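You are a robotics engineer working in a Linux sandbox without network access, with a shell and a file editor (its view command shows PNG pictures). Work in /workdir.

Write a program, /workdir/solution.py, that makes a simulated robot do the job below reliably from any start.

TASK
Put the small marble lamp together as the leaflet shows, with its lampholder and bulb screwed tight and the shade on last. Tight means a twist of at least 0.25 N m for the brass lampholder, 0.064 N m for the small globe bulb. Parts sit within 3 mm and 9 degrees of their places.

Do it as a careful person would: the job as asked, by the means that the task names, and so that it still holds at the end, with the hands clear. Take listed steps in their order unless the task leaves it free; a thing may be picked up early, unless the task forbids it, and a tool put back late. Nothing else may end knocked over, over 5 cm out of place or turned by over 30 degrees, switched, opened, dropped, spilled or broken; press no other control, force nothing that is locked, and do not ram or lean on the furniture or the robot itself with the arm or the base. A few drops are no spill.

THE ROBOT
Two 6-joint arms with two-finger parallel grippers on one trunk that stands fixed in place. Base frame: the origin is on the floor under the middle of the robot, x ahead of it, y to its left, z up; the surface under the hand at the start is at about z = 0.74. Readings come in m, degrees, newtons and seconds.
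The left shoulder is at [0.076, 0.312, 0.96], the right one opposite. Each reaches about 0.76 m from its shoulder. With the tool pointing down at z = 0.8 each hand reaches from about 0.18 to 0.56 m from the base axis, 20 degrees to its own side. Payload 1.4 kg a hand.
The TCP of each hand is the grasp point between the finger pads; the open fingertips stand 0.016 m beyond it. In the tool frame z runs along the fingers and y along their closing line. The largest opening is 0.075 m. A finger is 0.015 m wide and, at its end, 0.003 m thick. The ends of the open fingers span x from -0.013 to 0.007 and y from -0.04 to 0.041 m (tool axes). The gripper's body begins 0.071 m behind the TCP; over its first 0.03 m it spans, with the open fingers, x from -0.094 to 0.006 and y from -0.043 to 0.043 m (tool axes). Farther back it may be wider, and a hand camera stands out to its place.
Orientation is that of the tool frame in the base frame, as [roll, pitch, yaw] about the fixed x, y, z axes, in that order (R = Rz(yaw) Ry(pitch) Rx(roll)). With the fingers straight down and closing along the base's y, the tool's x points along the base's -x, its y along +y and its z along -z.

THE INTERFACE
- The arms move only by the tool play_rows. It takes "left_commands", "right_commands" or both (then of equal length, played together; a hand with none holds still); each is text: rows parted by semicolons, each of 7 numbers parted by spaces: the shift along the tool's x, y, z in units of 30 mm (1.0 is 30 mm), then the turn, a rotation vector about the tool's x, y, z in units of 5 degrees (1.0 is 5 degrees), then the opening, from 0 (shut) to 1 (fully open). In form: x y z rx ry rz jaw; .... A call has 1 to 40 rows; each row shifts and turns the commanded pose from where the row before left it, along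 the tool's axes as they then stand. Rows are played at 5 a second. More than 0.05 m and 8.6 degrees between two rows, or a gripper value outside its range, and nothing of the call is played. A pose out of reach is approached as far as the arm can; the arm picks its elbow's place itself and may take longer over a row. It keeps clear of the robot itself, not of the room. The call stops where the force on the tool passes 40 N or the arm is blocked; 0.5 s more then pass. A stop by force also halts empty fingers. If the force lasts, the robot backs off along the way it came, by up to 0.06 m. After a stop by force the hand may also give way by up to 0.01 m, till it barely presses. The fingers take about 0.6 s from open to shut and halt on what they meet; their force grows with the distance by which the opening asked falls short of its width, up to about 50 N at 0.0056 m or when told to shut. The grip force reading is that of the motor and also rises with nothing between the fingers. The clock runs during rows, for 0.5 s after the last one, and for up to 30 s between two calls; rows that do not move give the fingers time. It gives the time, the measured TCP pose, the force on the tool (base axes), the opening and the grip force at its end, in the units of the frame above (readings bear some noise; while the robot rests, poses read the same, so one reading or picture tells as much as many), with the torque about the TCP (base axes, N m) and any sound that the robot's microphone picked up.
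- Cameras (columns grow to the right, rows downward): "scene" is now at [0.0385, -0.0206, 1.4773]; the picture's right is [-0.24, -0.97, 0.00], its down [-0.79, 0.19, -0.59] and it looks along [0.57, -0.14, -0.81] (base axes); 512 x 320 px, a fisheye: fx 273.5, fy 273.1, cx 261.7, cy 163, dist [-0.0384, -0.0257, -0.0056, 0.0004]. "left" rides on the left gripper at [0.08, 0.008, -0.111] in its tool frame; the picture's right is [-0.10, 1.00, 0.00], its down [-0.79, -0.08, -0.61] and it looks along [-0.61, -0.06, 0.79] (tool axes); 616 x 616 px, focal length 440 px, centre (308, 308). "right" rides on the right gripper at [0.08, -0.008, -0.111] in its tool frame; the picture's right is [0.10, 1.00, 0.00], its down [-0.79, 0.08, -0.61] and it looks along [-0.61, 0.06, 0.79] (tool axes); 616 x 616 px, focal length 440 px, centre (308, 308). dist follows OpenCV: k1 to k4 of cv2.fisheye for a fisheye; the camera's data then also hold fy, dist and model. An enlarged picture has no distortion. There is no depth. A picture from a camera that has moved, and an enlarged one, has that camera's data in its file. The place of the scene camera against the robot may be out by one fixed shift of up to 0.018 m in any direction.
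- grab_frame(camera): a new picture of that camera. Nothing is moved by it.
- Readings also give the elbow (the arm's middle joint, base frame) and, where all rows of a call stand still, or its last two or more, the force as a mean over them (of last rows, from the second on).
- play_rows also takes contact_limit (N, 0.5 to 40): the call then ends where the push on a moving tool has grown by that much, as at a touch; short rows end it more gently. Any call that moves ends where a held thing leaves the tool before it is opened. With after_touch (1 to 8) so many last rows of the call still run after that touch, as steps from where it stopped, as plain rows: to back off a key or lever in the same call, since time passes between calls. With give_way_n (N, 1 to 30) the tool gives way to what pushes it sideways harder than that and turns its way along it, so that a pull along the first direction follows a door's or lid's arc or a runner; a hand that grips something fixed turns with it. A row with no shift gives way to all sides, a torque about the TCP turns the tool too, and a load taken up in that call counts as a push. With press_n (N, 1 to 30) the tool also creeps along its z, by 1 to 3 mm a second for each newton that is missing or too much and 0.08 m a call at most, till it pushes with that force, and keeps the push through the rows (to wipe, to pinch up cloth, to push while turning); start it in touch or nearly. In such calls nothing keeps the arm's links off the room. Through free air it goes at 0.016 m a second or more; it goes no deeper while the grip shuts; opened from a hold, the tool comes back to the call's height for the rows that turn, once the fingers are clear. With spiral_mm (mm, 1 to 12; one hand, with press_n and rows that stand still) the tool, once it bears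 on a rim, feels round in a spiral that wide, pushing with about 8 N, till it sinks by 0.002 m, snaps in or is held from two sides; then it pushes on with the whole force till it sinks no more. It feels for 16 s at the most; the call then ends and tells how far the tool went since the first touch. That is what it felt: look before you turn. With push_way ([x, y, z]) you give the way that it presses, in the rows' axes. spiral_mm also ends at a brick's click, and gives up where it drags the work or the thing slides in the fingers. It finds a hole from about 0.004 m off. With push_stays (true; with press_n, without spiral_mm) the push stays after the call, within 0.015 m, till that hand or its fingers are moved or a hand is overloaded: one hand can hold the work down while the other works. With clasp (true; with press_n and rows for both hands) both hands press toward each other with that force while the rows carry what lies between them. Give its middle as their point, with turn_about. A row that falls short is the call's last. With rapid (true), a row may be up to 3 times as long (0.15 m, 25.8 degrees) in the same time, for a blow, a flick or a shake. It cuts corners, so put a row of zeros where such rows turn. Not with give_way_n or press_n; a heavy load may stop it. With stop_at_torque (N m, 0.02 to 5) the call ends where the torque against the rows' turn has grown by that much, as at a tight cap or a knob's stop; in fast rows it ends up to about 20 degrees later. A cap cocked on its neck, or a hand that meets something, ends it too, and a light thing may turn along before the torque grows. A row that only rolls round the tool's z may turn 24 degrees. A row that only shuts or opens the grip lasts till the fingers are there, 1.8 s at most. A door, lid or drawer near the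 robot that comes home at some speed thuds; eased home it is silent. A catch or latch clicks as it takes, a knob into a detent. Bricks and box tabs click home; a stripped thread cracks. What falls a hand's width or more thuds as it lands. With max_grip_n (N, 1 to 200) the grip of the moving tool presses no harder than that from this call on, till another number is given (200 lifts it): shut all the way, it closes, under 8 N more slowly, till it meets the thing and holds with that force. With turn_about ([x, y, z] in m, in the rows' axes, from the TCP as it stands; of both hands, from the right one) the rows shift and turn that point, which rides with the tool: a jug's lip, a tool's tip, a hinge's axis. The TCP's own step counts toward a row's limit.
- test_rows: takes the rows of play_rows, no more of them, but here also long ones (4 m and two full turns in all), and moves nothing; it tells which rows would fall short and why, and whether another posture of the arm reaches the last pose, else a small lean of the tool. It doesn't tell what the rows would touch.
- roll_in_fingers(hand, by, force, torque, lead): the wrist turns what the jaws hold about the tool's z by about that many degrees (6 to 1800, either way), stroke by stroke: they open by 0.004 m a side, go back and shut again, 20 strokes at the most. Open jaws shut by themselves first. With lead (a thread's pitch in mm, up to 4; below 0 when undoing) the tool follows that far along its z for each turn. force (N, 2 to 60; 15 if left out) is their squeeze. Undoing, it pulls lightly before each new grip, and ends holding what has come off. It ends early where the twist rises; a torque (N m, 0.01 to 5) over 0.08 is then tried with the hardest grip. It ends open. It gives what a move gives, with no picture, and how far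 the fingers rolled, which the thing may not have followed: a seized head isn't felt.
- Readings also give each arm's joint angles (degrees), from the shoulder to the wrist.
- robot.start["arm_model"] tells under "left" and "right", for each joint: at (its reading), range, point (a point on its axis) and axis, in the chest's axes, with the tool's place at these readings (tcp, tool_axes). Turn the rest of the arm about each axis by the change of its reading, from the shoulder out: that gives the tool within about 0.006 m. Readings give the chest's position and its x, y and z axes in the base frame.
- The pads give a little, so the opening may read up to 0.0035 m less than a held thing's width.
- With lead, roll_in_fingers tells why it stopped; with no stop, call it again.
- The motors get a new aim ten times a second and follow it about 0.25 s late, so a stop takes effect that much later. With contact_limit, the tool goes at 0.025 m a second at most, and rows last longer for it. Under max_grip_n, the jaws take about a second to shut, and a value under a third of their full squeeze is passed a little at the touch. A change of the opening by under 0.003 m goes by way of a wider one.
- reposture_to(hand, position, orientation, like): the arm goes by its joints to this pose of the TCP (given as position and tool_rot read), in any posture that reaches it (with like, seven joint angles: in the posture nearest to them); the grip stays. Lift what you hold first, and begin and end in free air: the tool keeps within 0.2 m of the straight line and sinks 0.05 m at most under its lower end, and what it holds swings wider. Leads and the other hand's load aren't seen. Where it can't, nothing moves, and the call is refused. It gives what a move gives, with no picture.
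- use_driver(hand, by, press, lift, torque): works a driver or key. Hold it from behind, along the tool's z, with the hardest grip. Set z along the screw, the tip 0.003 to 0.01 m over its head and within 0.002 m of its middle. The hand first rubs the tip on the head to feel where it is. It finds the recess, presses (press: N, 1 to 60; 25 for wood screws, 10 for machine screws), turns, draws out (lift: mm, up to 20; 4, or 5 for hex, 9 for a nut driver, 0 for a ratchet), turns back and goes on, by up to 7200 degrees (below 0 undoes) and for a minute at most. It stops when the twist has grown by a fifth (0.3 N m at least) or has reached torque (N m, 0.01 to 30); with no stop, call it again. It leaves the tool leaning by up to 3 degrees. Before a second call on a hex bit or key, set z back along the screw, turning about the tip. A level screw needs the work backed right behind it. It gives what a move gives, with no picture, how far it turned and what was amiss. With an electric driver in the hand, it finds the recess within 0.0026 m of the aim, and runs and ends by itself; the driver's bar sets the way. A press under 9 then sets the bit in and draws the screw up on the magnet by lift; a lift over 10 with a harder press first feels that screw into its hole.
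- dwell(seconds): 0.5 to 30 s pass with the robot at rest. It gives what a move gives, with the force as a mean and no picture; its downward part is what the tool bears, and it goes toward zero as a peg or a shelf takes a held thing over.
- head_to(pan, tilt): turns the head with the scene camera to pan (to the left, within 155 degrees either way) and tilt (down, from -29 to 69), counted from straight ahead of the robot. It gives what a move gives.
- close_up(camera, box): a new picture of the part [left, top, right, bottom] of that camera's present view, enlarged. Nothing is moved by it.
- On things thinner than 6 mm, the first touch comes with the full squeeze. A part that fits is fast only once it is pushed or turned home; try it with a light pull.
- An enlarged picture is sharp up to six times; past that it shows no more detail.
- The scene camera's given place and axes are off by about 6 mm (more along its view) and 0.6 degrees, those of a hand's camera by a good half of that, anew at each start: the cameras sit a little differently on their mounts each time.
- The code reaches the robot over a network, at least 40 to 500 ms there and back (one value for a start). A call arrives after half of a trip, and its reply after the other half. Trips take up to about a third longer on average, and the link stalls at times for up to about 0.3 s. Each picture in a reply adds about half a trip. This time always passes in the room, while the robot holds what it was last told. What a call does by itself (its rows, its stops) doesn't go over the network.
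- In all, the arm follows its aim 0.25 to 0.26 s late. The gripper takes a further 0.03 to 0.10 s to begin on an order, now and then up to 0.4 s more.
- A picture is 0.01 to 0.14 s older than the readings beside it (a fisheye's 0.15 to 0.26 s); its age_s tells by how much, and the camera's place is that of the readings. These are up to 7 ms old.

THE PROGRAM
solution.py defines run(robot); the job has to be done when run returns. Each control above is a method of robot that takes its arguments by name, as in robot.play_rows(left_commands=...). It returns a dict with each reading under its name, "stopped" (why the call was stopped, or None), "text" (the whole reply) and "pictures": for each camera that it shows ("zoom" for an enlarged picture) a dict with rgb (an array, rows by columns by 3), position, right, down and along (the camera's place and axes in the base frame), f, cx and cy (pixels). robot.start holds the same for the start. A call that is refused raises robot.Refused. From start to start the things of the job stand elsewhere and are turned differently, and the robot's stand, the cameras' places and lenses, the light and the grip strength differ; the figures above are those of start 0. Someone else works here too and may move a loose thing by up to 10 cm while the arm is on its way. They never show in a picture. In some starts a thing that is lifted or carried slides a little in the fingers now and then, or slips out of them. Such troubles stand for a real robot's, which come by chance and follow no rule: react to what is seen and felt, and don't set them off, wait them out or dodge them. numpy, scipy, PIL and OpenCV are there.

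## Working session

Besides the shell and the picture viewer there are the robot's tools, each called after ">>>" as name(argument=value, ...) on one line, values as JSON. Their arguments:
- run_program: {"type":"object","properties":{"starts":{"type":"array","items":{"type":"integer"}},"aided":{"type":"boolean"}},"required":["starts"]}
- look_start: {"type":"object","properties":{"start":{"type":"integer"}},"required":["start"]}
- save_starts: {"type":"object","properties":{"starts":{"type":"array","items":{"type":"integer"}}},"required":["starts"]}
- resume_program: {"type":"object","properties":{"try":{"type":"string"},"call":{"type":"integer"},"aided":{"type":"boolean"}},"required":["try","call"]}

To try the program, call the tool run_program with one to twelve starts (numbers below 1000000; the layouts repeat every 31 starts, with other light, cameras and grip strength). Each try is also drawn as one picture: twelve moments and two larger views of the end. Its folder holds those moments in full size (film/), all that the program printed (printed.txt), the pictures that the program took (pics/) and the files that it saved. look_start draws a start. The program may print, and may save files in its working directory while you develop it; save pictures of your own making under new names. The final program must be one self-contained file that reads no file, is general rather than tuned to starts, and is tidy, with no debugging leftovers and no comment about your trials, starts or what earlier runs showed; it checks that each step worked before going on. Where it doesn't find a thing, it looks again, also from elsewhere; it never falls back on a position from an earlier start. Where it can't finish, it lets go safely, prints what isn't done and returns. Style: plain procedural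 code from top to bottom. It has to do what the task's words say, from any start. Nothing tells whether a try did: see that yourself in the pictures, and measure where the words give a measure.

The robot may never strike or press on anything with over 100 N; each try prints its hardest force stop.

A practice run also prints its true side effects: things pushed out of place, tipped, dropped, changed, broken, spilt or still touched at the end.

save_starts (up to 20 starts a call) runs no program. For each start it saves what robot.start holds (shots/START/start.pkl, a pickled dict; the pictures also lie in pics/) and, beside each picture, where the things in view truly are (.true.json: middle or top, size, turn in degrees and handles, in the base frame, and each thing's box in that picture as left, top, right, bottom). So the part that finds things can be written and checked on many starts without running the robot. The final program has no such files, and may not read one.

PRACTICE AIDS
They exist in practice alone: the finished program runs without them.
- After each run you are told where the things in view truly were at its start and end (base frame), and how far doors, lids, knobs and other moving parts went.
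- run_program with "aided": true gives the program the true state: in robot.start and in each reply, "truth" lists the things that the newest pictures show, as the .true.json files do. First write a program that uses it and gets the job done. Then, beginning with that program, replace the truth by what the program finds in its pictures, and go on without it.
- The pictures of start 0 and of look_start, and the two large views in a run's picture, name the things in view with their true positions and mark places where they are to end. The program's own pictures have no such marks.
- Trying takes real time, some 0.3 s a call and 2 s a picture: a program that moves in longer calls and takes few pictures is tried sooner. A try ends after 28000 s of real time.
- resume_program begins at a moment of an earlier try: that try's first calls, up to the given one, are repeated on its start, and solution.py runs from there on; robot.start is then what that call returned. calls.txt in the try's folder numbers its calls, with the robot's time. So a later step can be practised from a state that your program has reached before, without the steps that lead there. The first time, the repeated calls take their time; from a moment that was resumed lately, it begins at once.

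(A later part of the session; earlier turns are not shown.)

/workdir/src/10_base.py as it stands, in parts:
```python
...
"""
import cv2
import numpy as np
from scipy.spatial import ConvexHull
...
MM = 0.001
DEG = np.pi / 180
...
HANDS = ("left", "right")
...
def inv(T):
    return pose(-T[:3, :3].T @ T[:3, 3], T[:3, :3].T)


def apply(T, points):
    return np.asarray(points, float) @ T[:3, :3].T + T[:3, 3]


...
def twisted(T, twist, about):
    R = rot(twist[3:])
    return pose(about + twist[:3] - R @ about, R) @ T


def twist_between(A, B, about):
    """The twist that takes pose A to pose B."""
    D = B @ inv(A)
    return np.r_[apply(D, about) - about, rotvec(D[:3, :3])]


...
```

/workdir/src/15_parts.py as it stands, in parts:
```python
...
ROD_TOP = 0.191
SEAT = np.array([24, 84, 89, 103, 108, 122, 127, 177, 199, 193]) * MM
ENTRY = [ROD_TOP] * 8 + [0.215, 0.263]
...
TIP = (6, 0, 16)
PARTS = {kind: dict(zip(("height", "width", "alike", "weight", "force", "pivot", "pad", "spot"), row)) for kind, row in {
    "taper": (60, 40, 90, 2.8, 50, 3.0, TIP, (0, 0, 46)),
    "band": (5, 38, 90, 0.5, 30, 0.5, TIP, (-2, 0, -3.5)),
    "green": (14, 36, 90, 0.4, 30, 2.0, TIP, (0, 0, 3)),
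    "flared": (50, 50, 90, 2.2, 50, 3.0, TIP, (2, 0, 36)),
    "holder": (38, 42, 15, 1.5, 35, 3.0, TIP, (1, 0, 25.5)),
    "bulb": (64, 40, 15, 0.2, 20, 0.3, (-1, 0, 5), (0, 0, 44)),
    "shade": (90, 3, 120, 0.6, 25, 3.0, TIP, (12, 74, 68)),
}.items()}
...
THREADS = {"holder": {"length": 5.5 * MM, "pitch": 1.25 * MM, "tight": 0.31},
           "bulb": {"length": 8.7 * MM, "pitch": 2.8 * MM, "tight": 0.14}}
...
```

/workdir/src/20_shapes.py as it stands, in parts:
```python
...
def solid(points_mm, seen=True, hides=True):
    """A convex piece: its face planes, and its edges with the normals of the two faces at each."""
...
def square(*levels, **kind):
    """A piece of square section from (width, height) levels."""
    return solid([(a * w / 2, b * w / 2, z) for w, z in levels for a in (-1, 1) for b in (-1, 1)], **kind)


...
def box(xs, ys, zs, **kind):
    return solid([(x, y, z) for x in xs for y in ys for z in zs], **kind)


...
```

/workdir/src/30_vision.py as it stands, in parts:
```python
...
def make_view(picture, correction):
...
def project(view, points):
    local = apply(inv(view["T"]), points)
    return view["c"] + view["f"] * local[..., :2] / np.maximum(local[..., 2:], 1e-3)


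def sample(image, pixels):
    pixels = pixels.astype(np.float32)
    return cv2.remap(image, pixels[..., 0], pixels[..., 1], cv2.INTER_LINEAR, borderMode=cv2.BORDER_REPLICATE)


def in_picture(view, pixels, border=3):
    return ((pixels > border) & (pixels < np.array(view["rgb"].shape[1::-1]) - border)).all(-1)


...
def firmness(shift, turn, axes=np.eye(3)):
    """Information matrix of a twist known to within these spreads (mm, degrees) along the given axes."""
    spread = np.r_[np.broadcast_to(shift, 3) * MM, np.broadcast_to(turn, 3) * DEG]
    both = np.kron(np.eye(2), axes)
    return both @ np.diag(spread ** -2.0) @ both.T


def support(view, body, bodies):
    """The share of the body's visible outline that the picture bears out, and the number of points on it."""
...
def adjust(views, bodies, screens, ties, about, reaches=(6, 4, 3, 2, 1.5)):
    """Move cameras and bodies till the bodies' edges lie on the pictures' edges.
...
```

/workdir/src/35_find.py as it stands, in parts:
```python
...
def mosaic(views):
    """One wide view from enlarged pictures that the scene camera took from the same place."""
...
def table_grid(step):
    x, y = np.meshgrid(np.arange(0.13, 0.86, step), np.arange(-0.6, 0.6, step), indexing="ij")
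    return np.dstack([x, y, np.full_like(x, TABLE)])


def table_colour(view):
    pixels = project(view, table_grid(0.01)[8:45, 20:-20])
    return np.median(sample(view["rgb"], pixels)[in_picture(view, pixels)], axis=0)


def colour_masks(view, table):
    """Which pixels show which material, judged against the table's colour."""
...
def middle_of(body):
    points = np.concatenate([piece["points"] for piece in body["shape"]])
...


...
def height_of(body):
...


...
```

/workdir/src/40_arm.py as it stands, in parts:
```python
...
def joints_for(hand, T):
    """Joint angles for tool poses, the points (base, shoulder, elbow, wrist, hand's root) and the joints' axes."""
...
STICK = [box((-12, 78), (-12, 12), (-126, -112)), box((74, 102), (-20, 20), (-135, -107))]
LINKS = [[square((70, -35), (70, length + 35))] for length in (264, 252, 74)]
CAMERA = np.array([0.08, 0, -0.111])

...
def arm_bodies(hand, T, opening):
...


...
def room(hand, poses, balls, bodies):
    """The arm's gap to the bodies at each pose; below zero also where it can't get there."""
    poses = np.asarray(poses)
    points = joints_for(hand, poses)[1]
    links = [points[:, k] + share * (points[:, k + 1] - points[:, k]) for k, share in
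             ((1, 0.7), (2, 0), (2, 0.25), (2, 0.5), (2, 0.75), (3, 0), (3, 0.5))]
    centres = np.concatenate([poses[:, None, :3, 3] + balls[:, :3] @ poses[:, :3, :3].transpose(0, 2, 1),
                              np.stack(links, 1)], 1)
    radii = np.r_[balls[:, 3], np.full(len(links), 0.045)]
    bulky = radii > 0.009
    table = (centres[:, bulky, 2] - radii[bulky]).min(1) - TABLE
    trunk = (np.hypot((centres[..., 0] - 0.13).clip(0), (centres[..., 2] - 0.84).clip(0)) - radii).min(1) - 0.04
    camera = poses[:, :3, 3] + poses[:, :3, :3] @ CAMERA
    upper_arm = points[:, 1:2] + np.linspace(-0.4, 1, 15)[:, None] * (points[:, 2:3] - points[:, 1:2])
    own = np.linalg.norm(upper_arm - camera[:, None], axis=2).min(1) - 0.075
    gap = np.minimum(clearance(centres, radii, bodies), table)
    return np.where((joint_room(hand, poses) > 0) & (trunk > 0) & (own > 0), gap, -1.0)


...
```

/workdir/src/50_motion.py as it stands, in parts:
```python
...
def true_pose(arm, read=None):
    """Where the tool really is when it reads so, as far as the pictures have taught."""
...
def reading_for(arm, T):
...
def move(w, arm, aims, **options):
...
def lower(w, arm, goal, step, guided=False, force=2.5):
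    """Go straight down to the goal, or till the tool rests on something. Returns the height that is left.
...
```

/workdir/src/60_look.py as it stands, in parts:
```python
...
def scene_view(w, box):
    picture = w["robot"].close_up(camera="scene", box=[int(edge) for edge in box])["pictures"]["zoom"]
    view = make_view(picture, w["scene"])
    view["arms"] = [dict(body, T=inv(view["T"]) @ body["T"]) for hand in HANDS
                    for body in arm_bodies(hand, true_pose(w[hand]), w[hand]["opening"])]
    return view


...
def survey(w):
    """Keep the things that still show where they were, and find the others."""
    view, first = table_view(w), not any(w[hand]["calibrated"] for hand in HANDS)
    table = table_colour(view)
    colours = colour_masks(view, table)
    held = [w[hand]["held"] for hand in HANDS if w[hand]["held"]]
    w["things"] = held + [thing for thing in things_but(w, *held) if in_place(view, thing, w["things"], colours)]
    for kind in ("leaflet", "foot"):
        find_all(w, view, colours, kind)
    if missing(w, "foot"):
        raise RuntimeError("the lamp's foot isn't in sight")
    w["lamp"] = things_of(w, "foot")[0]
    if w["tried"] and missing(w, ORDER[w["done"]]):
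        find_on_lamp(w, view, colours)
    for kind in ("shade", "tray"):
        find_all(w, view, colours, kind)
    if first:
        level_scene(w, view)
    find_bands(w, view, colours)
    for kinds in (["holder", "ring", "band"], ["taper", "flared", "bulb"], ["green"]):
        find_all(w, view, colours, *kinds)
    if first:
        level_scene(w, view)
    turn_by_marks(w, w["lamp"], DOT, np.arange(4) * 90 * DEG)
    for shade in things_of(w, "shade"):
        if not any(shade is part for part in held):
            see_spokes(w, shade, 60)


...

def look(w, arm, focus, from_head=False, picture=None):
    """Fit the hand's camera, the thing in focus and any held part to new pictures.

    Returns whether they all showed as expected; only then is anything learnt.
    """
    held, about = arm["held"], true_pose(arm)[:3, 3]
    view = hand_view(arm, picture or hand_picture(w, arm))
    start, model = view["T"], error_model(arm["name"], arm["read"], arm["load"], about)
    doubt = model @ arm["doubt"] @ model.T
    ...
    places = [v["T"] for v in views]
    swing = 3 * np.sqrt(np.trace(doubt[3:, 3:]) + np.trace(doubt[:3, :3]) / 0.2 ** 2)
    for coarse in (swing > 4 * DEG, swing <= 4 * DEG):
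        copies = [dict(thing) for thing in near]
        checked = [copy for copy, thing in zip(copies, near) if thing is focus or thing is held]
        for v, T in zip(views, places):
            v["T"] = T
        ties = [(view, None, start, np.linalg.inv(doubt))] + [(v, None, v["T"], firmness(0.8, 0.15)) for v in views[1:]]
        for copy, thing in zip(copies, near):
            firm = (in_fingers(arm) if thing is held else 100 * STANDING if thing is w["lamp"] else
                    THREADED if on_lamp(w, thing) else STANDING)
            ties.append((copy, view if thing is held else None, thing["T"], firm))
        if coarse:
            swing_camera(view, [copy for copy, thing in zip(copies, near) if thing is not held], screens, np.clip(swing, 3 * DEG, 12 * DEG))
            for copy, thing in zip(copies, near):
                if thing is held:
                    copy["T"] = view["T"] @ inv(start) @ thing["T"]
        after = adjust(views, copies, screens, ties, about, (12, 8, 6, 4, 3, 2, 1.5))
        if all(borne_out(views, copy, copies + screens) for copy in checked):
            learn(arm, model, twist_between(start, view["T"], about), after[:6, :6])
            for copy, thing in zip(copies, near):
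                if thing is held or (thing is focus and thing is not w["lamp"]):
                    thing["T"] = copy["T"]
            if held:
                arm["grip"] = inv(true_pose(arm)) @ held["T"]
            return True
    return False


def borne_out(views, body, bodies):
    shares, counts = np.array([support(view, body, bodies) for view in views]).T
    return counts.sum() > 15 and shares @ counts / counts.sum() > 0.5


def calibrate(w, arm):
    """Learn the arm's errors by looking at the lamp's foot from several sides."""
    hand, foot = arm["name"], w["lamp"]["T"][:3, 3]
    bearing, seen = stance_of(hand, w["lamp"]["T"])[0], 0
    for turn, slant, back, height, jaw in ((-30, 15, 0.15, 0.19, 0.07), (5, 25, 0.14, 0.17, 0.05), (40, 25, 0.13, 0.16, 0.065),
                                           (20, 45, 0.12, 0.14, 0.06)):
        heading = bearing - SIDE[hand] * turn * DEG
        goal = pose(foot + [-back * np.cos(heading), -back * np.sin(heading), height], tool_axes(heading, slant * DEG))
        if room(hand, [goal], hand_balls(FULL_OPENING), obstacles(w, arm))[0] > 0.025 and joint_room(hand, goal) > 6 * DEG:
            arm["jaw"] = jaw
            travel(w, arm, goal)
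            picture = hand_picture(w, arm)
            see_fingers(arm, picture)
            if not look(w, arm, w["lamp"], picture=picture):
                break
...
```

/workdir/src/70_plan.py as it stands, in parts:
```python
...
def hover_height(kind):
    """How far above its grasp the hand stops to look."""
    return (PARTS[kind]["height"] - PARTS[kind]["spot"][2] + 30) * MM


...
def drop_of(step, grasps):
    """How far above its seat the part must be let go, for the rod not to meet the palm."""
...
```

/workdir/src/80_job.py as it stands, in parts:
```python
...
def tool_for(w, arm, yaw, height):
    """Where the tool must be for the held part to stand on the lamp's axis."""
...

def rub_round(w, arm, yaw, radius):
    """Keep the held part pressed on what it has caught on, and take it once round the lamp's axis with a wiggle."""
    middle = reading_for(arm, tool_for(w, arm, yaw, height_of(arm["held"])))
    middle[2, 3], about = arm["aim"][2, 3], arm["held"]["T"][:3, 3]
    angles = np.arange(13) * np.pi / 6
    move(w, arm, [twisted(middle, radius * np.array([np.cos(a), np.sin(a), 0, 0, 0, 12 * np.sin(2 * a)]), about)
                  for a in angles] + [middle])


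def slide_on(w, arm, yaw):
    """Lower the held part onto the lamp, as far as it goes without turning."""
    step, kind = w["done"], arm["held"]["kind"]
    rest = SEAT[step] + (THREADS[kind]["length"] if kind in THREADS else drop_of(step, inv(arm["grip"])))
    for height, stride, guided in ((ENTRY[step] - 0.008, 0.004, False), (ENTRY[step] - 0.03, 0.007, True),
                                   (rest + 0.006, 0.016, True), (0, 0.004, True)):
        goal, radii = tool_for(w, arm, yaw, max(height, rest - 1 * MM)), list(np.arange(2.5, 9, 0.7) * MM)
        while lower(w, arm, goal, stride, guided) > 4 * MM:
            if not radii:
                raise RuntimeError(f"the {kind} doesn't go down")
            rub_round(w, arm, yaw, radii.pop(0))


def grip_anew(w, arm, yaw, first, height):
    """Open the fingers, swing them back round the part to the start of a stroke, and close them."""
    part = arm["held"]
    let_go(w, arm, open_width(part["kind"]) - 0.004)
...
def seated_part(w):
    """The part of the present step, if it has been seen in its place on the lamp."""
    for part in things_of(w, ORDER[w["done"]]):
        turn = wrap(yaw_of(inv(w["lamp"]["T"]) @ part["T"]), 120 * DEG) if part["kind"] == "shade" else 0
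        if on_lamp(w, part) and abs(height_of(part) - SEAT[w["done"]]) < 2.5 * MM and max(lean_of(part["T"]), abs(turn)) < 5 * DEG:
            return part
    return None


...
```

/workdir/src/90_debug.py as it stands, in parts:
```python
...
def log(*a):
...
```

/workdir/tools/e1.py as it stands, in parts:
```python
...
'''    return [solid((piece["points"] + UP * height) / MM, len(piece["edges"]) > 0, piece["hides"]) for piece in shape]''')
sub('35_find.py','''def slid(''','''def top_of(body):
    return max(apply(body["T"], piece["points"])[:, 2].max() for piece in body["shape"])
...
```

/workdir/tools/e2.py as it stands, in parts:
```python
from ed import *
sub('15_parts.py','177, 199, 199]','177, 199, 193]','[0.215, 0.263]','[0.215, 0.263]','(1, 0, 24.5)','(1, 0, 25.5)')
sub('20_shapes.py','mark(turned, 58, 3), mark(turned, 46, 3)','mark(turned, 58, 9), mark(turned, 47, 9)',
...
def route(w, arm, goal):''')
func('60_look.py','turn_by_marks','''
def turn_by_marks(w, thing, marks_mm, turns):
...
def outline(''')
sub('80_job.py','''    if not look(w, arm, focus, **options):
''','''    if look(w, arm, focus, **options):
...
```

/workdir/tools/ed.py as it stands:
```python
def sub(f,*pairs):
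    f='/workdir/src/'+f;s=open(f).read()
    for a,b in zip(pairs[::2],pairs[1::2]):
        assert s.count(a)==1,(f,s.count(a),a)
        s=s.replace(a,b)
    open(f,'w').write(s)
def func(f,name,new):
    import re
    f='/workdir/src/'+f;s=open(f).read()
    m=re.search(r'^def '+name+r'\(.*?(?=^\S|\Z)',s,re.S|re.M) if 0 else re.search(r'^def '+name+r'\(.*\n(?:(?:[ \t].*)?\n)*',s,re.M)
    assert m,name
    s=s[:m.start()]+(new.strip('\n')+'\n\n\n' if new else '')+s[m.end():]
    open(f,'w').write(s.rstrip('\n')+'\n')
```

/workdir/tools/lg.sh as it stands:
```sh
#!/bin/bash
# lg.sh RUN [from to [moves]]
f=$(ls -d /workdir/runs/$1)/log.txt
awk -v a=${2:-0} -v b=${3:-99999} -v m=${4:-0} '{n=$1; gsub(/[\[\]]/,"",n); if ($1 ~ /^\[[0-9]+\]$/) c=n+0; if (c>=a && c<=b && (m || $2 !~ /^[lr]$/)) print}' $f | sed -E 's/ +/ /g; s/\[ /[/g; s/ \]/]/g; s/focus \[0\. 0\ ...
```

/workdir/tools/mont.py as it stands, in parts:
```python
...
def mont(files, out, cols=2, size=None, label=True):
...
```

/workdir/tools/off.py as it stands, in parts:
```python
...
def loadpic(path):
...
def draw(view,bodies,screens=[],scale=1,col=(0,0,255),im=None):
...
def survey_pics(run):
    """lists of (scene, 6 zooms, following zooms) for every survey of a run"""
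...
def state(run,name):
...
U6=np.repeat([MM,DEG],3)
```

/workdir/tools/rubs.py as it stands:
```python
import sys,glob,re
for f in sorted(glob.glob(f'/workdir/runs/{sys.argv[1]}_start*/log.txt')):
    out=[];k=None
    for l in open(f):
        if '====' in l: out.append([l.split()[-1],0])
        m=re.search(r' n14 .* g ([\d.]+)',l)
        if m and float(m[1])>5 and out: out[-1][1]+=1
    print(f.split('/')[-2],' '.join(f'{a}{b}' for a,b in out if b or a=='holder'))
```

```bash
cd /workdir/tools; cat t9.py; cat sm.sh; cd ..; tools/sm.sh 031 3 | cut -c1-230 | head -30;  tools/sm.sh 031 6 | cut -c1-230 | head -30; python3 tools/rubs.py 031 | cut -c1-200 | head -40
```

```text
exec(open('off.py').read())
run,st,pic,hand=sys.argv[1:5]
w,_=pickle.load(open(f'../runs/{run}/{st}.pkl','rb'))
arm=w[hand];P=loadpic(f'../runs/{run}/pics/{pic}')
v=hand_view(arm,P)
ims=[draw(v,[t for t in w['things'] if t['kind']!='leaflet'])]
A=adjust
def adjust(views,bodies,screens,*a,**k):
    ims.append(draw(views[0],bodies,screens)); o=A(views,bodies,screens,*a,**k); ims.append(draw(views[0],bodies,screens)); print([(b['kind'],support(views[0],b,bodies+screens)) for b in bodies]); return o
focus=min(w['things'],key=lambda t:np.linalg.norm(middle_of(t)-true_pose(arm)[:3,3]))
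print(look(w,arm,focus,picture=P))
mont(ims[1:],'../v/a.png',4,450)
#!/bin/bash
for d in $(ls -dv /workdir/runs/$1_start${2:-*}); do n=$(basename $d); echo "== $n $(tail -1 $d/log.txt)"; /workdir/tools/lg.sh $n | grep -E "TROUBLE|MOVED|screwed|!!| False |spokes.*z \[(0.9|1)" | sed -E 's/tool \[0\. .*//; s/; the commanded.*//; s/assemble fit_part //; s/diff.*//' | awk '{k=$0; sub(/^\[[0-9]+\]/,"",k); if (k!=p) print; p=k}' | cut -c1-${3:-150}; done
== 031_start3 [353] real 890 cpu 40 routes 2
[258] look left foot False [foot 0.73/142 0.67/518 band 0.25/109 0.50/26] tool [-0. 0. 0. 0. 0. 0.] 
[261] look left foot False [foot 0.75/143 0.68/518 band 0.26/109 0.50/26] 
[261] TROUBLE the foot or the held part isnt where it should be [line_up check_look]
[276] look left foot False [band 0.26/109 0.48/27 foot 0.78/156 0.72/523] 
[279] look left foot False [band 0.27/108 0.48/27 foot 0.78/158 0.72/524] 
[279] TROUBLE the foot or the held part isnt where it should be [line_up check_look]
[294] look left foot False [band 0.27/109 0.48/27 foot 0.76/143 0.68/519] tool [-0. -0. 0. 0. 0. 0.] 
[297] look left foot False [band 0.28/109 0.48/27 foot 0.76/145 0.69/518] 
[297] TROUBLE the foot or the held part isnt where it should be [line_up check_look]
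[312] look left foot False [band 0.13/111 0.48/31 foot 0.79/162 0.67/510] 
[315] look left foot False [band 0.12/111 0.45/31 foot 0.80/161 0.68/510] 
[315] TROUBLE the foot or the held part isnt where it should be [line_up check_look]
[330] look left foot False [band 0.28/109 0.48/27 foot 0.80/146 0.68/516] tool [-0. -0. -0. 0. 0. 0.] 
[333] look left foot False [band 0.28/109 0.48/27 foot 0.76/152 0.66/516] 
[333] TROUBLE the foot or the held part isnt where it should be [line_up check_look]
[348] look left foot False [band 0.41/109 0.52/27 foot 0.78/158 0.67/515] tool [-0. 0. 0. 0. 0. 0.] 
[351] look left foot False [band 0.15/110 0.52/29 foot 0.79/160 0.68/515] tool [-0. 0. 0. 0. 0. 0.] 
[351] TROUBLE the foot or the held part isnt where it should be [line_up check_look]
== 031_start6 [821] real 1963 cpu 55 routes 5
[93] look left foot False [foot 0.74/107 0.72/367 band 0.31/99 0.79/28] 
[96] look left foot False [foot 0.74/106 0.72/364 band 0.32/98 0.81/26] tool [-0. 0. 0. 0. 0. 0.] 
[96] TROUBLE the foot or the held part isnt where it should be [line_up check_look]
[111] look left foot False [band 0.40/102 0.62/37 foot 0.69/109 0.72/367] tool [-0. -0. 0. 0. 0. 0.] 
[114] look left foot False [band 0.28/101 0.68/34 foot 0.58/109 0.73/366] tool [-0. -0. -0. 0. 0. 0.] 
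[114] TROUBLE the foot or the held part isnt where it should be [line_up check_look]
[129] look left foot False [band 0.42/102 0.62/40 foot 0.73/106 0.72/374] 
[132] look left foot False [band 0.42/103 0.68/37 foot 0.78/107 0.72/369] 
[132] TROUBLE the foot or the held part isnt where it should be [line_up check_look]
[178] TROUBLE the band doesnt go down [slide_on]
[211] look left band False [band 0.00/0 0.93/14] 
[214] look left band False [band 0.00/0 0.92/13] 
[214] TROUBLE the band isnt where it should be [leave check_look]
[626] screwed 103 median 0.07 last [0.28 0.1 0.35 0.27 0.3 0.37 0.65 0.48]
[767] screwed 74 median 0.05 last [0.04 0.03 -0.01 0.06 0.08 0.17 0.19 0.38]
[792] spokes 122.0 -> 130.5 TRUE yaw 41.0 tilt 2 z [1.016 1.114] 
[797] spokes 120.9 -> 120.9 TRUE yaw 31.0 tilt 1 z [1.007 1.099] 
[821] spokes 119.6 -> 121.6 TRUE yaw 30.0 tilt 0 z [0.933 1.023] 
031_start0 
031_start1 
031_start10 holder0
031_start11 holder0 holder0 holder0 holder0 holder0 holder0
031_start12 holder0
031_start14 band1 holder0 holder0 holder0 holder0 holder0 holder0
031_start2 holder0
031_start3 
031_start5 band10 flared13 holder0
031_start6 band11 flared12 holder1
031_start7 holder10 holder10 holder0 shade13
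031_start8 holder2 shade2
```

```bash
cd /workdir; ls runs/031_start3/state*; ls runs/031_start3/pics | tail -42 | tr '\n' ' '; ls runs/031_start6/state*trouble*; python3 tools/mont.py v/a.png 2 800 runs/031_start3/o0258_look.jpg runs/031_start6/o0093_look.jpg
```

```text
runs/031_start3/state_121_2.pkl
runs/031_start3/state_164_3.pkl
runs/031_start3/state_206_4.pkl
runs/031_start3/state_245_5.pkl
runs/031_start3/state_261_trouble.pkl
runs/031_start3/state_272_5.pkl
runs/031_start3/state_279_trouble.pkl
runs/031_start3/state_290_5.pkl
runs/031_start3/state_297_trouble.pkl
runs/031_start3/state_308_5.pkl
runs/031_start3/state_315_trouble.pkl
runs/031_start3/state_31_0.pkl
runs/031_start3/state_326_5.pkl
runs/031_start3/state_333_trouble.pkl
runs/031_start3/state_344_5.pkl
runs/031_start3/state_351_trouble.pkl
runs/031_start3/state_78_1.pkl
361_zoom.json 361_zoom.png 362_zoom.json 362_zoom.png 363_zoom.json 363_zoom.png 364_zoom.json 364_zoom.png 367_left.json 367_left.png 368_zoom.json 368_zoom.png 370_left.json 370_left.png 371_zoom.json 371_zoom.png 375_scene.json 375_scene.png 376_zoom.json 376_zoom.png 377_zoom.json 377_zoom.png 378_zoom.json 378_zoom.png 379_zoom.json 379_zoom.png 380_zoom.json 380_zoom.png 381_zoom.json 381_zoom.png 382_zoom.json 382_zoom.png 383_zoom.json 383_zoom.png 386_left.json 386_left.png 387_zoom.json 387_zoom.png 389_left.json 389_left.png 390_zoom.json 390_zoom.png runs/031_start6/state_114_trouble.pkl
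runs/031_start6/state_132_trouble.pkl
runs/031_start6/state_178_trouble.pkl
runs/031_start6/state_214_trouble.pkl
runs/031_start6/state_96_trouble.pkl
```

View /workdir/v/a.png

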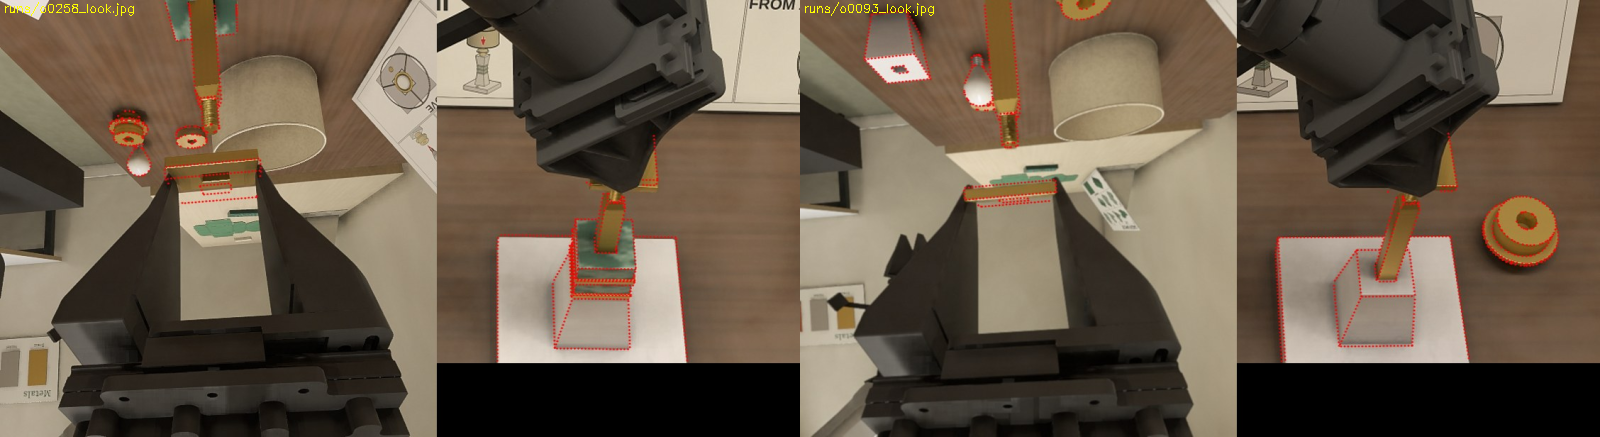

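```bash
cd /workdir/tools; cp -r ../src ../src_031; cat > e.py <<'E'
from ed import *
sub('15_parts.py',
'"green": (14, 36, 90, 0.4, 30, 2.0, TIP, (0, 0, 3))','"green": (14, 36, 90, 0.4, 30, 2.0, (0, 0, 12), (2, 0, 10))',
'50, 3.0, TIP, (2, 0, 36))','50, 3.0, (-2, 0, 7), (2, 0, 48))',
'35, 3.0, TIP, (1, 0, 25.5))','35, 3.0, (-1, 0, 11), (1.5, 0, 33.5))',
'25, 3.0, TIP, (12, 74, 68))','25, 3.0, (-10, 0, -10), (0, 74, 98))')
sub('70_plan.py','(PARTS[kind]["height"] - PARTS[kind]["spot"][2] + 30) * MM','(PARTS[kind]["height"] - PARTS[kind]["spot"][2] - PARTS[kind]["pad"][2] + 48) * MM')
sub('40_arm.py',
'''LINKS = [[square((70, -35), (70, length + 35))] for length in (264, 252, 74)]
''','''LINKS = [[square((70, -35), (70, 300))],
         [solid([(x, y, z) for z, top in ((-35, -90), (285, -35)) for x in (top, 35) for y in (-35, 35)])],
         [square((70, -35), (70, 110)), box((-85, -30), (-32, 32), (42, 106))]]
TRUNK = {"shape": [box((-200, 150), (-450, 450), (860, 880))], "T": np.eye(4)}
''',
'''    points = joints_for(hand, poses)[1]
    links = [points[:, k] + share * (points[:, k + 1] - points[:, k]) for k, share in
             ((1, 0.7), (2, 0), (2, 0.25), (2, 0.5), (2, 0.75), (3, 0), (3, 0.5))]
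''','''    _, points, axes = joints_for(hand, poses)
    links = [points[:, k] + share * (points[:, k + 1] - points[:, k]) for k, share in
             ((1, 0.7), (2, 0), (2, 0.25), (2, 0.5), (2, 0.75), (3, 0), (3, 0.5))] + [points[:, 4] + 0.055 * axes[:, 4]]
''')
sub('60_look.py',
'''    view["arms"] = [dict(body, T=inv(view["T"]) @ body["T"]) for hand in HANDS
                    for body in arm_bodies(hand, true_pose(w[hand]), w[hand]["opening"])]
''','''    arms = [body for hand in HANDS for body in arm_bodies(hand, true_pose(w[hand]), w[hand]["opening"])]
    view["arms"] = [dict(body, T=inv(view["T"]) @ body["T"]) for body in arms + [TRUNK]]
''',
'''        if all(borne_out(views, copy, copies + screens) for copy in checked):
''','''        for copy, thing in zip(copies, near):
            if thing is held and borne_out(views, copy, copies + screens) < 0.7:
                seek_in_fingers(arm, views, copy, copies + screens)
        if all(borne_out(views, copy, copies + screens) > 0.48 for copy in checked):
''',
'''def look(w, arm, focus,''','''def borne_out(views, body, bodies):
    """The share of the body's outline that these views bear out; a glimpse of it counts for less."""
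    shares, counts = np.array([support(view, body, bodies) for view in views]).T
    return shares @ counts / (counts.sum() + 5)


def seek_in_fingers(arm, views, part, bodies):
    """Fit the held part anew, from all the ways in which it may have slid or turned between the fingers."""
    axes, about, start = true_pose(arm)[:3, :3], true_pose(arm)[:3, 3], part["T"]
    tries = [(borne_out(views, part, bodies) + 0.05, start)]
    for x, z, turn in product((-6, 0, 6), (-6, 0, 6, 12), (-10, 0, 10)):
        part["T"] = twisted(start, np.r_[axes @ [x, 0, z] * MM, axes[:, 1] * turn * DEG], about)
        adjust(views, [part], bodies, [(part, None, part["T"], firmness([3, 0.6, 3], [1, 4, 1], axes))], about, (8, 5, 3, 1.5))
        far = np.linalg.norm(twist_between(start, part["T"], about) * np.repeat([5, 0.3], 3))
        tries.append((borne_out(views, part, bodies) - far, part["T"]))
    part["T"] = max(tries, key=lambda entry: entry[0])[1]


def look(w, arm, focus,''',
'''def borne_out(views, body, bodies):
    shares, counts = np.array([support(view, body, bodies) for view in views]).T
    return counts.sum() > 15 and shares @ counts / counts.sum() > 0.5


''','')
sub('10_base.py','import cv2\n','from itertools import product\n\nimport cv2\n')
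E
python3 e.py; cat > t12.py <<'E'
exec(open('off.py').read())
import time
ims=[]
for run,st in (('031_start3','261'),('031_start3','315'),('031_start6','96'),('031_start6','114'),('031_start6','132')):
    w=state(run,st); arm=w['left']
    fs=sorted(glob.glob(f'../runs/{run}/pics/*_left.json'))
    f=min(fs[::-1],key=lambda f:np.linalg.norm(np.array(json.load(open(f))['position'])-apply(arm['read'],[0.08,0.008,-0.111]))+abs(int(os.path.basename(f)[:3])-int(st)*1.1)*1e-3)
    n=int(os.path.basename(f)[:3]); P=loadpic(f[:-5]); Z=loadpic(f'../runs/{run}/pics/{n+1:03d}_zoom')
    class R:
        def close_up(s,**k): return {'pictures':{'zoom':Z}}
    w['robot']=R()
    S=globals().setdefault('S0',seek_in_fingers)
    def seek_in_fingers(arm,views,part,bodies):
        T=part['T'];b=borne_out(views,part,bodies);t=time.time();S(arm,views,part,bodies);print(n,round(b,2),[support(v,part,bodies) for v in views],(twist_between(T,part['T'],T[:3,3])/U6).round(1),round(time.time()-t,1))
        for v in views:
            u,vv=project(v,middle_of(part)).astype(int)*3; ims.append(draw(v,[part],bodies,3)[max(vv-250,0):vv+250,u-250:u+250])
    print(look(w,arm,w['lamp'],True,P))
mont(ims,'../v/a.png',4,400)
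E
python3 t12.py
```

```text
291 0.3 [(0.8303571343421936, 112), (0.7222222089767456, 36)] [-0.3 -1.  -5.5  2.3  0.2 -0.2] 1.0
True
348 0.36 [(0.9348716735839844, 112), (0.7368420958518982, 38)] [-0.3 -1.  -5.9  3.6 -0.   0.1] 1.0
True
111 0.39 [(0.9177871942520142, 73), (0.5351230502128601, 30)] [-0.1 -1.1 -2.2  8.8  0.2 -0.2] 1.0
True
131 0.32 [(0.9189189076423645, 74), (0.8620689511299133, 29)] [-0.4 -0.6 -0.8  8.9  0.2 -0. ] 0.9
True
151 0.47 [(0.9722222089767456, 72), (0.699999988079071, 30)] [-0.2  0.4  2.2  6.1  0.  -0.2] 0.9
True
```

View /workdir/v/a.png

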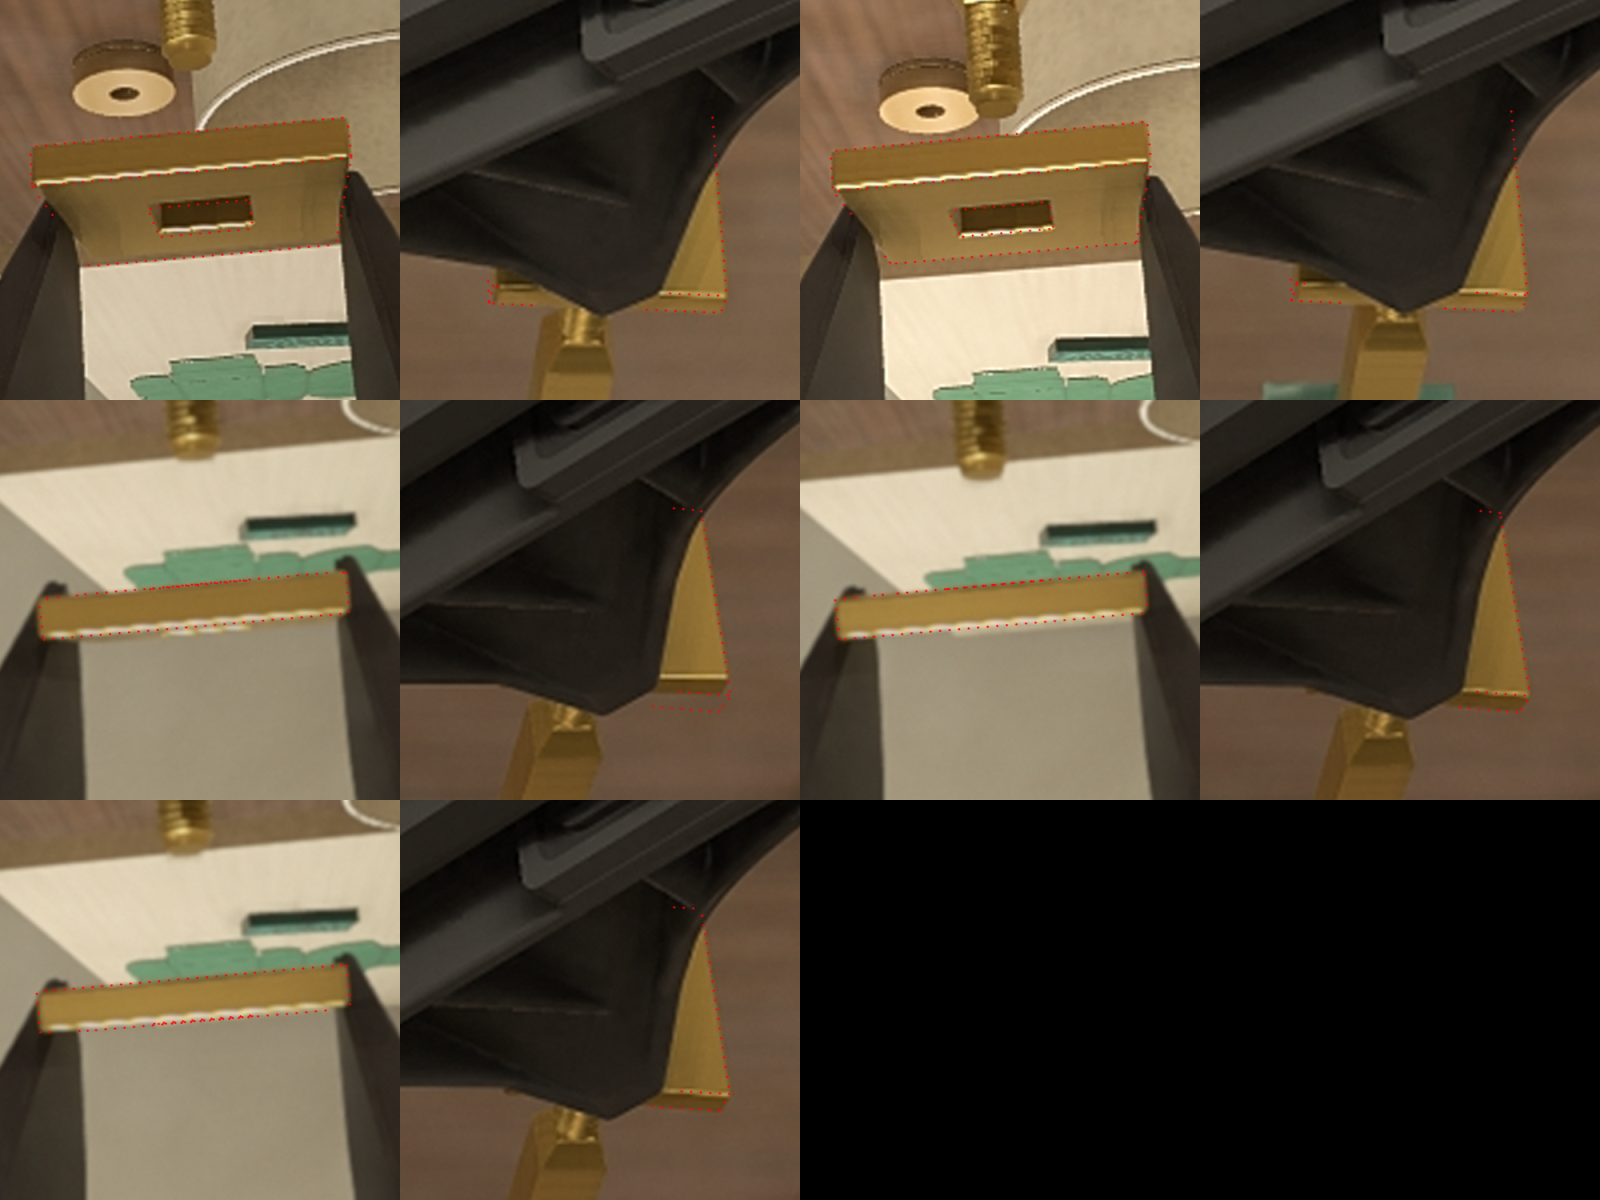

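```bash
cd /workdir/tools; cat > e.py <<'E'
from ed import *
sub('60_look.py','return shares @ counts / (counts.sum() + 5)','return shares @ np.sqrt(counts) / (np.sqrt(counts).sum() + 1)',
'copies + screens) > 0.48 for','copies + screens) > 0.46 for')
func('80_job.py','rub_round','''
def rub_round(w, arm, yaw, radius, guided):
    """Press the held part lightly on what it has caught on, and take it once round the lamp's axis with a wiggle."""
    part, about = arm["held"], arm["held"]["T"][:3, 3]
    way = twist_between(arm["read"], reading_for(arm, tool_for(w, arm, yaw, height_of(part))), about)
    middle = twisted(arm["read"], way * (0.5 if guided else 1), about)
    arm["load"] = PARTS[part["kind"]]["weight"] - (2.2 if guided else 1.3)
    move(w, arm, [twisted(middle, radius * np.array([np.cos(a), np.sin(a), 0, 0, 0, 12 * np.sin(2 * a)]), about)
                  for a in np.arange(13) * np.pi / 6] + [middle])
    arm["load"] = PARTS[part["kind"]]["weight"]
''')
func('80_job.py','slide_on','''
def slide_on(w, arm, yaw):
    """Lower the held part onto the lamp, as far as it goes without turning."""
    step, kind = w["done"], arm["held"]["kind"]
    rest = SEAT[step] + (THREADS[kind]["length"] if kind in THREADS else drop_of(step, inv(arm["grip"])))
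    on_rod, stages = ENTRY[step] == ROD_TOP, [(ENTRY[step] - 0.008, 0.004, False)]
    if kind not in THREADS:
        stages += [(ENTRY[step] - 0.03, 0.007, on_rod), (rest + 0.006, 0.016 if on_rod else 0.008, on_rod)]
    for height, stride, guided in stages:
        goal, radii = tool_for(w, arm, yaw, height), [2, 3, 4, 1.5, 2.5, 3.5, 5, 2, 3, 4, 6, 2.5, 4.5, 7]
        while lower(w, arm, goal, stride, guided) > 4 * MM:
            if not radii:
                raise RuntimeError(f"the {kind} doesn't go down")
            rub_round(w, arm, yaw, radii.pop(0) * MM, guided)
    lower(w, arm, tool_for(w, arm, yaw, rest - 1 * MM), 0.004, guided=True)
''')
sub('80_job.py','< 2.5 * MM and max(lean_of','< 4 * MM and max(lean_of')
E
python3 e.py; cat > t13.py <<'E'
exec(open('off.py').read())
ims=[]
for s in sys.argv[1:]:
    fs=survey_pics(f'031_start{s}')[0]
    v=mosaic([make_view(loadpic(f),np.eye(4)) for f in fs[1:7]])
    c=colour_masks(v,table_colour(v))
    m=np.zeros(v['rgb'].shape,np.uint8)
    for k,col in (('linen',(128,0,128)),('white',(255,255,255)),('yellow',(0,128,128)),('brass',(0,255,255)),('green',(0,255,0))): m[c[k]]=col
    ims.append(np.hstack([v['rgb'][...,::-1].astype(np.uint8),m]))
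cv2.imwrite('../v/a.png',cv2.resize(np.vstack(ims),None,fx=.55,fy=.55,interpolation=cv2.INTER_AREA))
E
python3 t13.py 1 14 7
```

```text
(no output)
```

View /workdir/v/a.png

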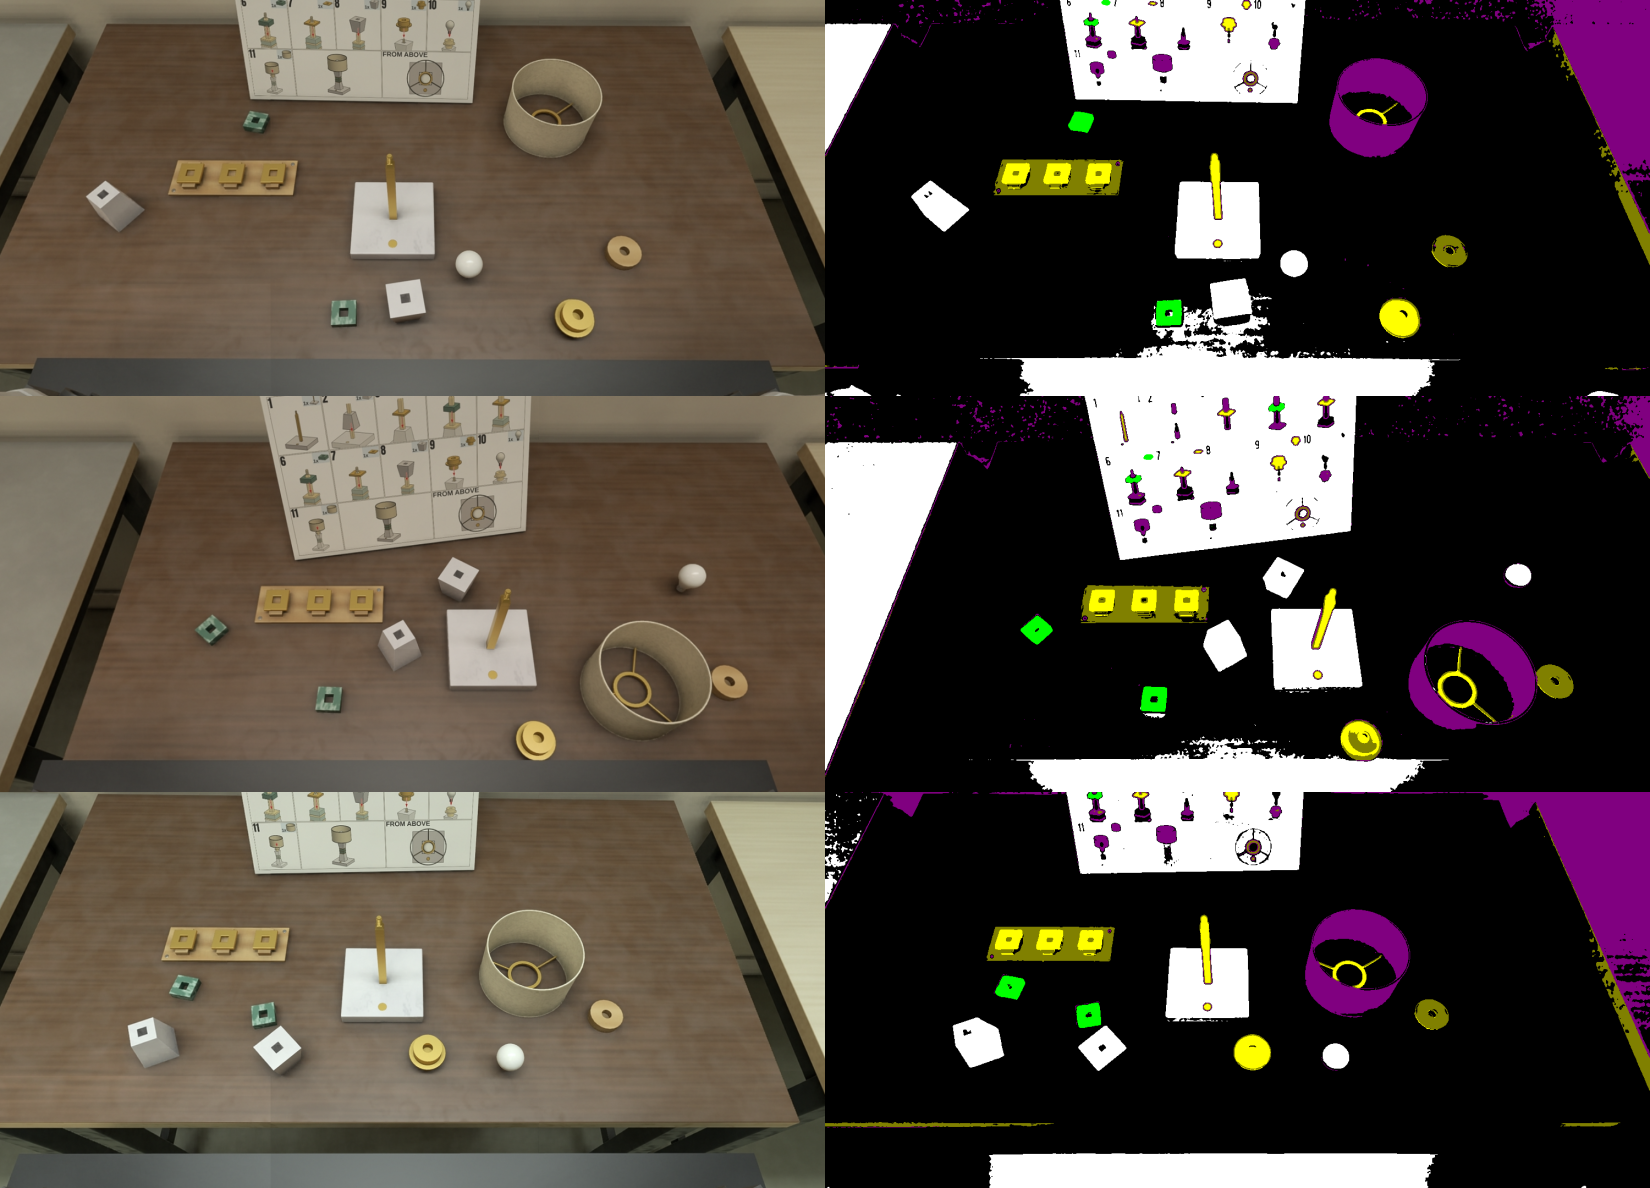

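```bash
cd /workdir/tools; cat > e.py <<'E'
from ed import *
func('35_find.py','colour_masks','''
def colour_masks(view):
    """Which pixels show which material, judged against the table's colour. Glare is told by its soft borders."""
    pixels = project(view, table_grid(0.01)[8:45, 20:-20])
    table = np.median(sample(view["rgb"], pixels)[in_picture(view, pixels)], axis=0)
    around = cv2.medianBlur(view["rgb"][::4, ::4].astype(np.uint8), 51)
    here, around = (np.log((rgb + 4.0) / (table + 4)) for rgb in
                    (cv2.GaussianBlur(view["rgb"], (0, 0), 1), cv2.resize(around, view["rgb"].shape[1::-1])))
    glare = (np.abs(here - around).max(2) < 0.14) & (around[..., 1] < 0.35)
    red, yellow, light = here[..., 0] - here[..., 1], here[..., 1] - here[..., 2], here[..., 1]
    return {"white": (red < -0.07) & (red > -0.25) & (yellow < -0.08) & (light > -0.1) & ~glare,
            "paper": (red < -0.07) & (light > 0.3),
            "linen": (red < -0.035) & (red > -0.14) & (yellow > -0.03) & (yellow < 0.13) & (light > 0),
            "yellow": (yellow > 0.12) & (light > -0.2),
            "brass": (yellow > 0.28 + (around[..., 1] - around[..., 2]).clip(-0.06, 0)) & (light > -0.3),
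            "green": (red < -0.23) & (light > -1)}
''')
func('35_find.py','table_colour','')
sub('60_look.py','''    table = table_colour(view)
    colours = colour_masks(view, table)
''','''    colours = colour_masks(view)
''')
E
python3 e.py; sed -i 's/colour_masks(v,table_colour(v))/colour_masks(v)/' t13.py; python3 t13.py 1 14 3
```

```text
(no output)
```

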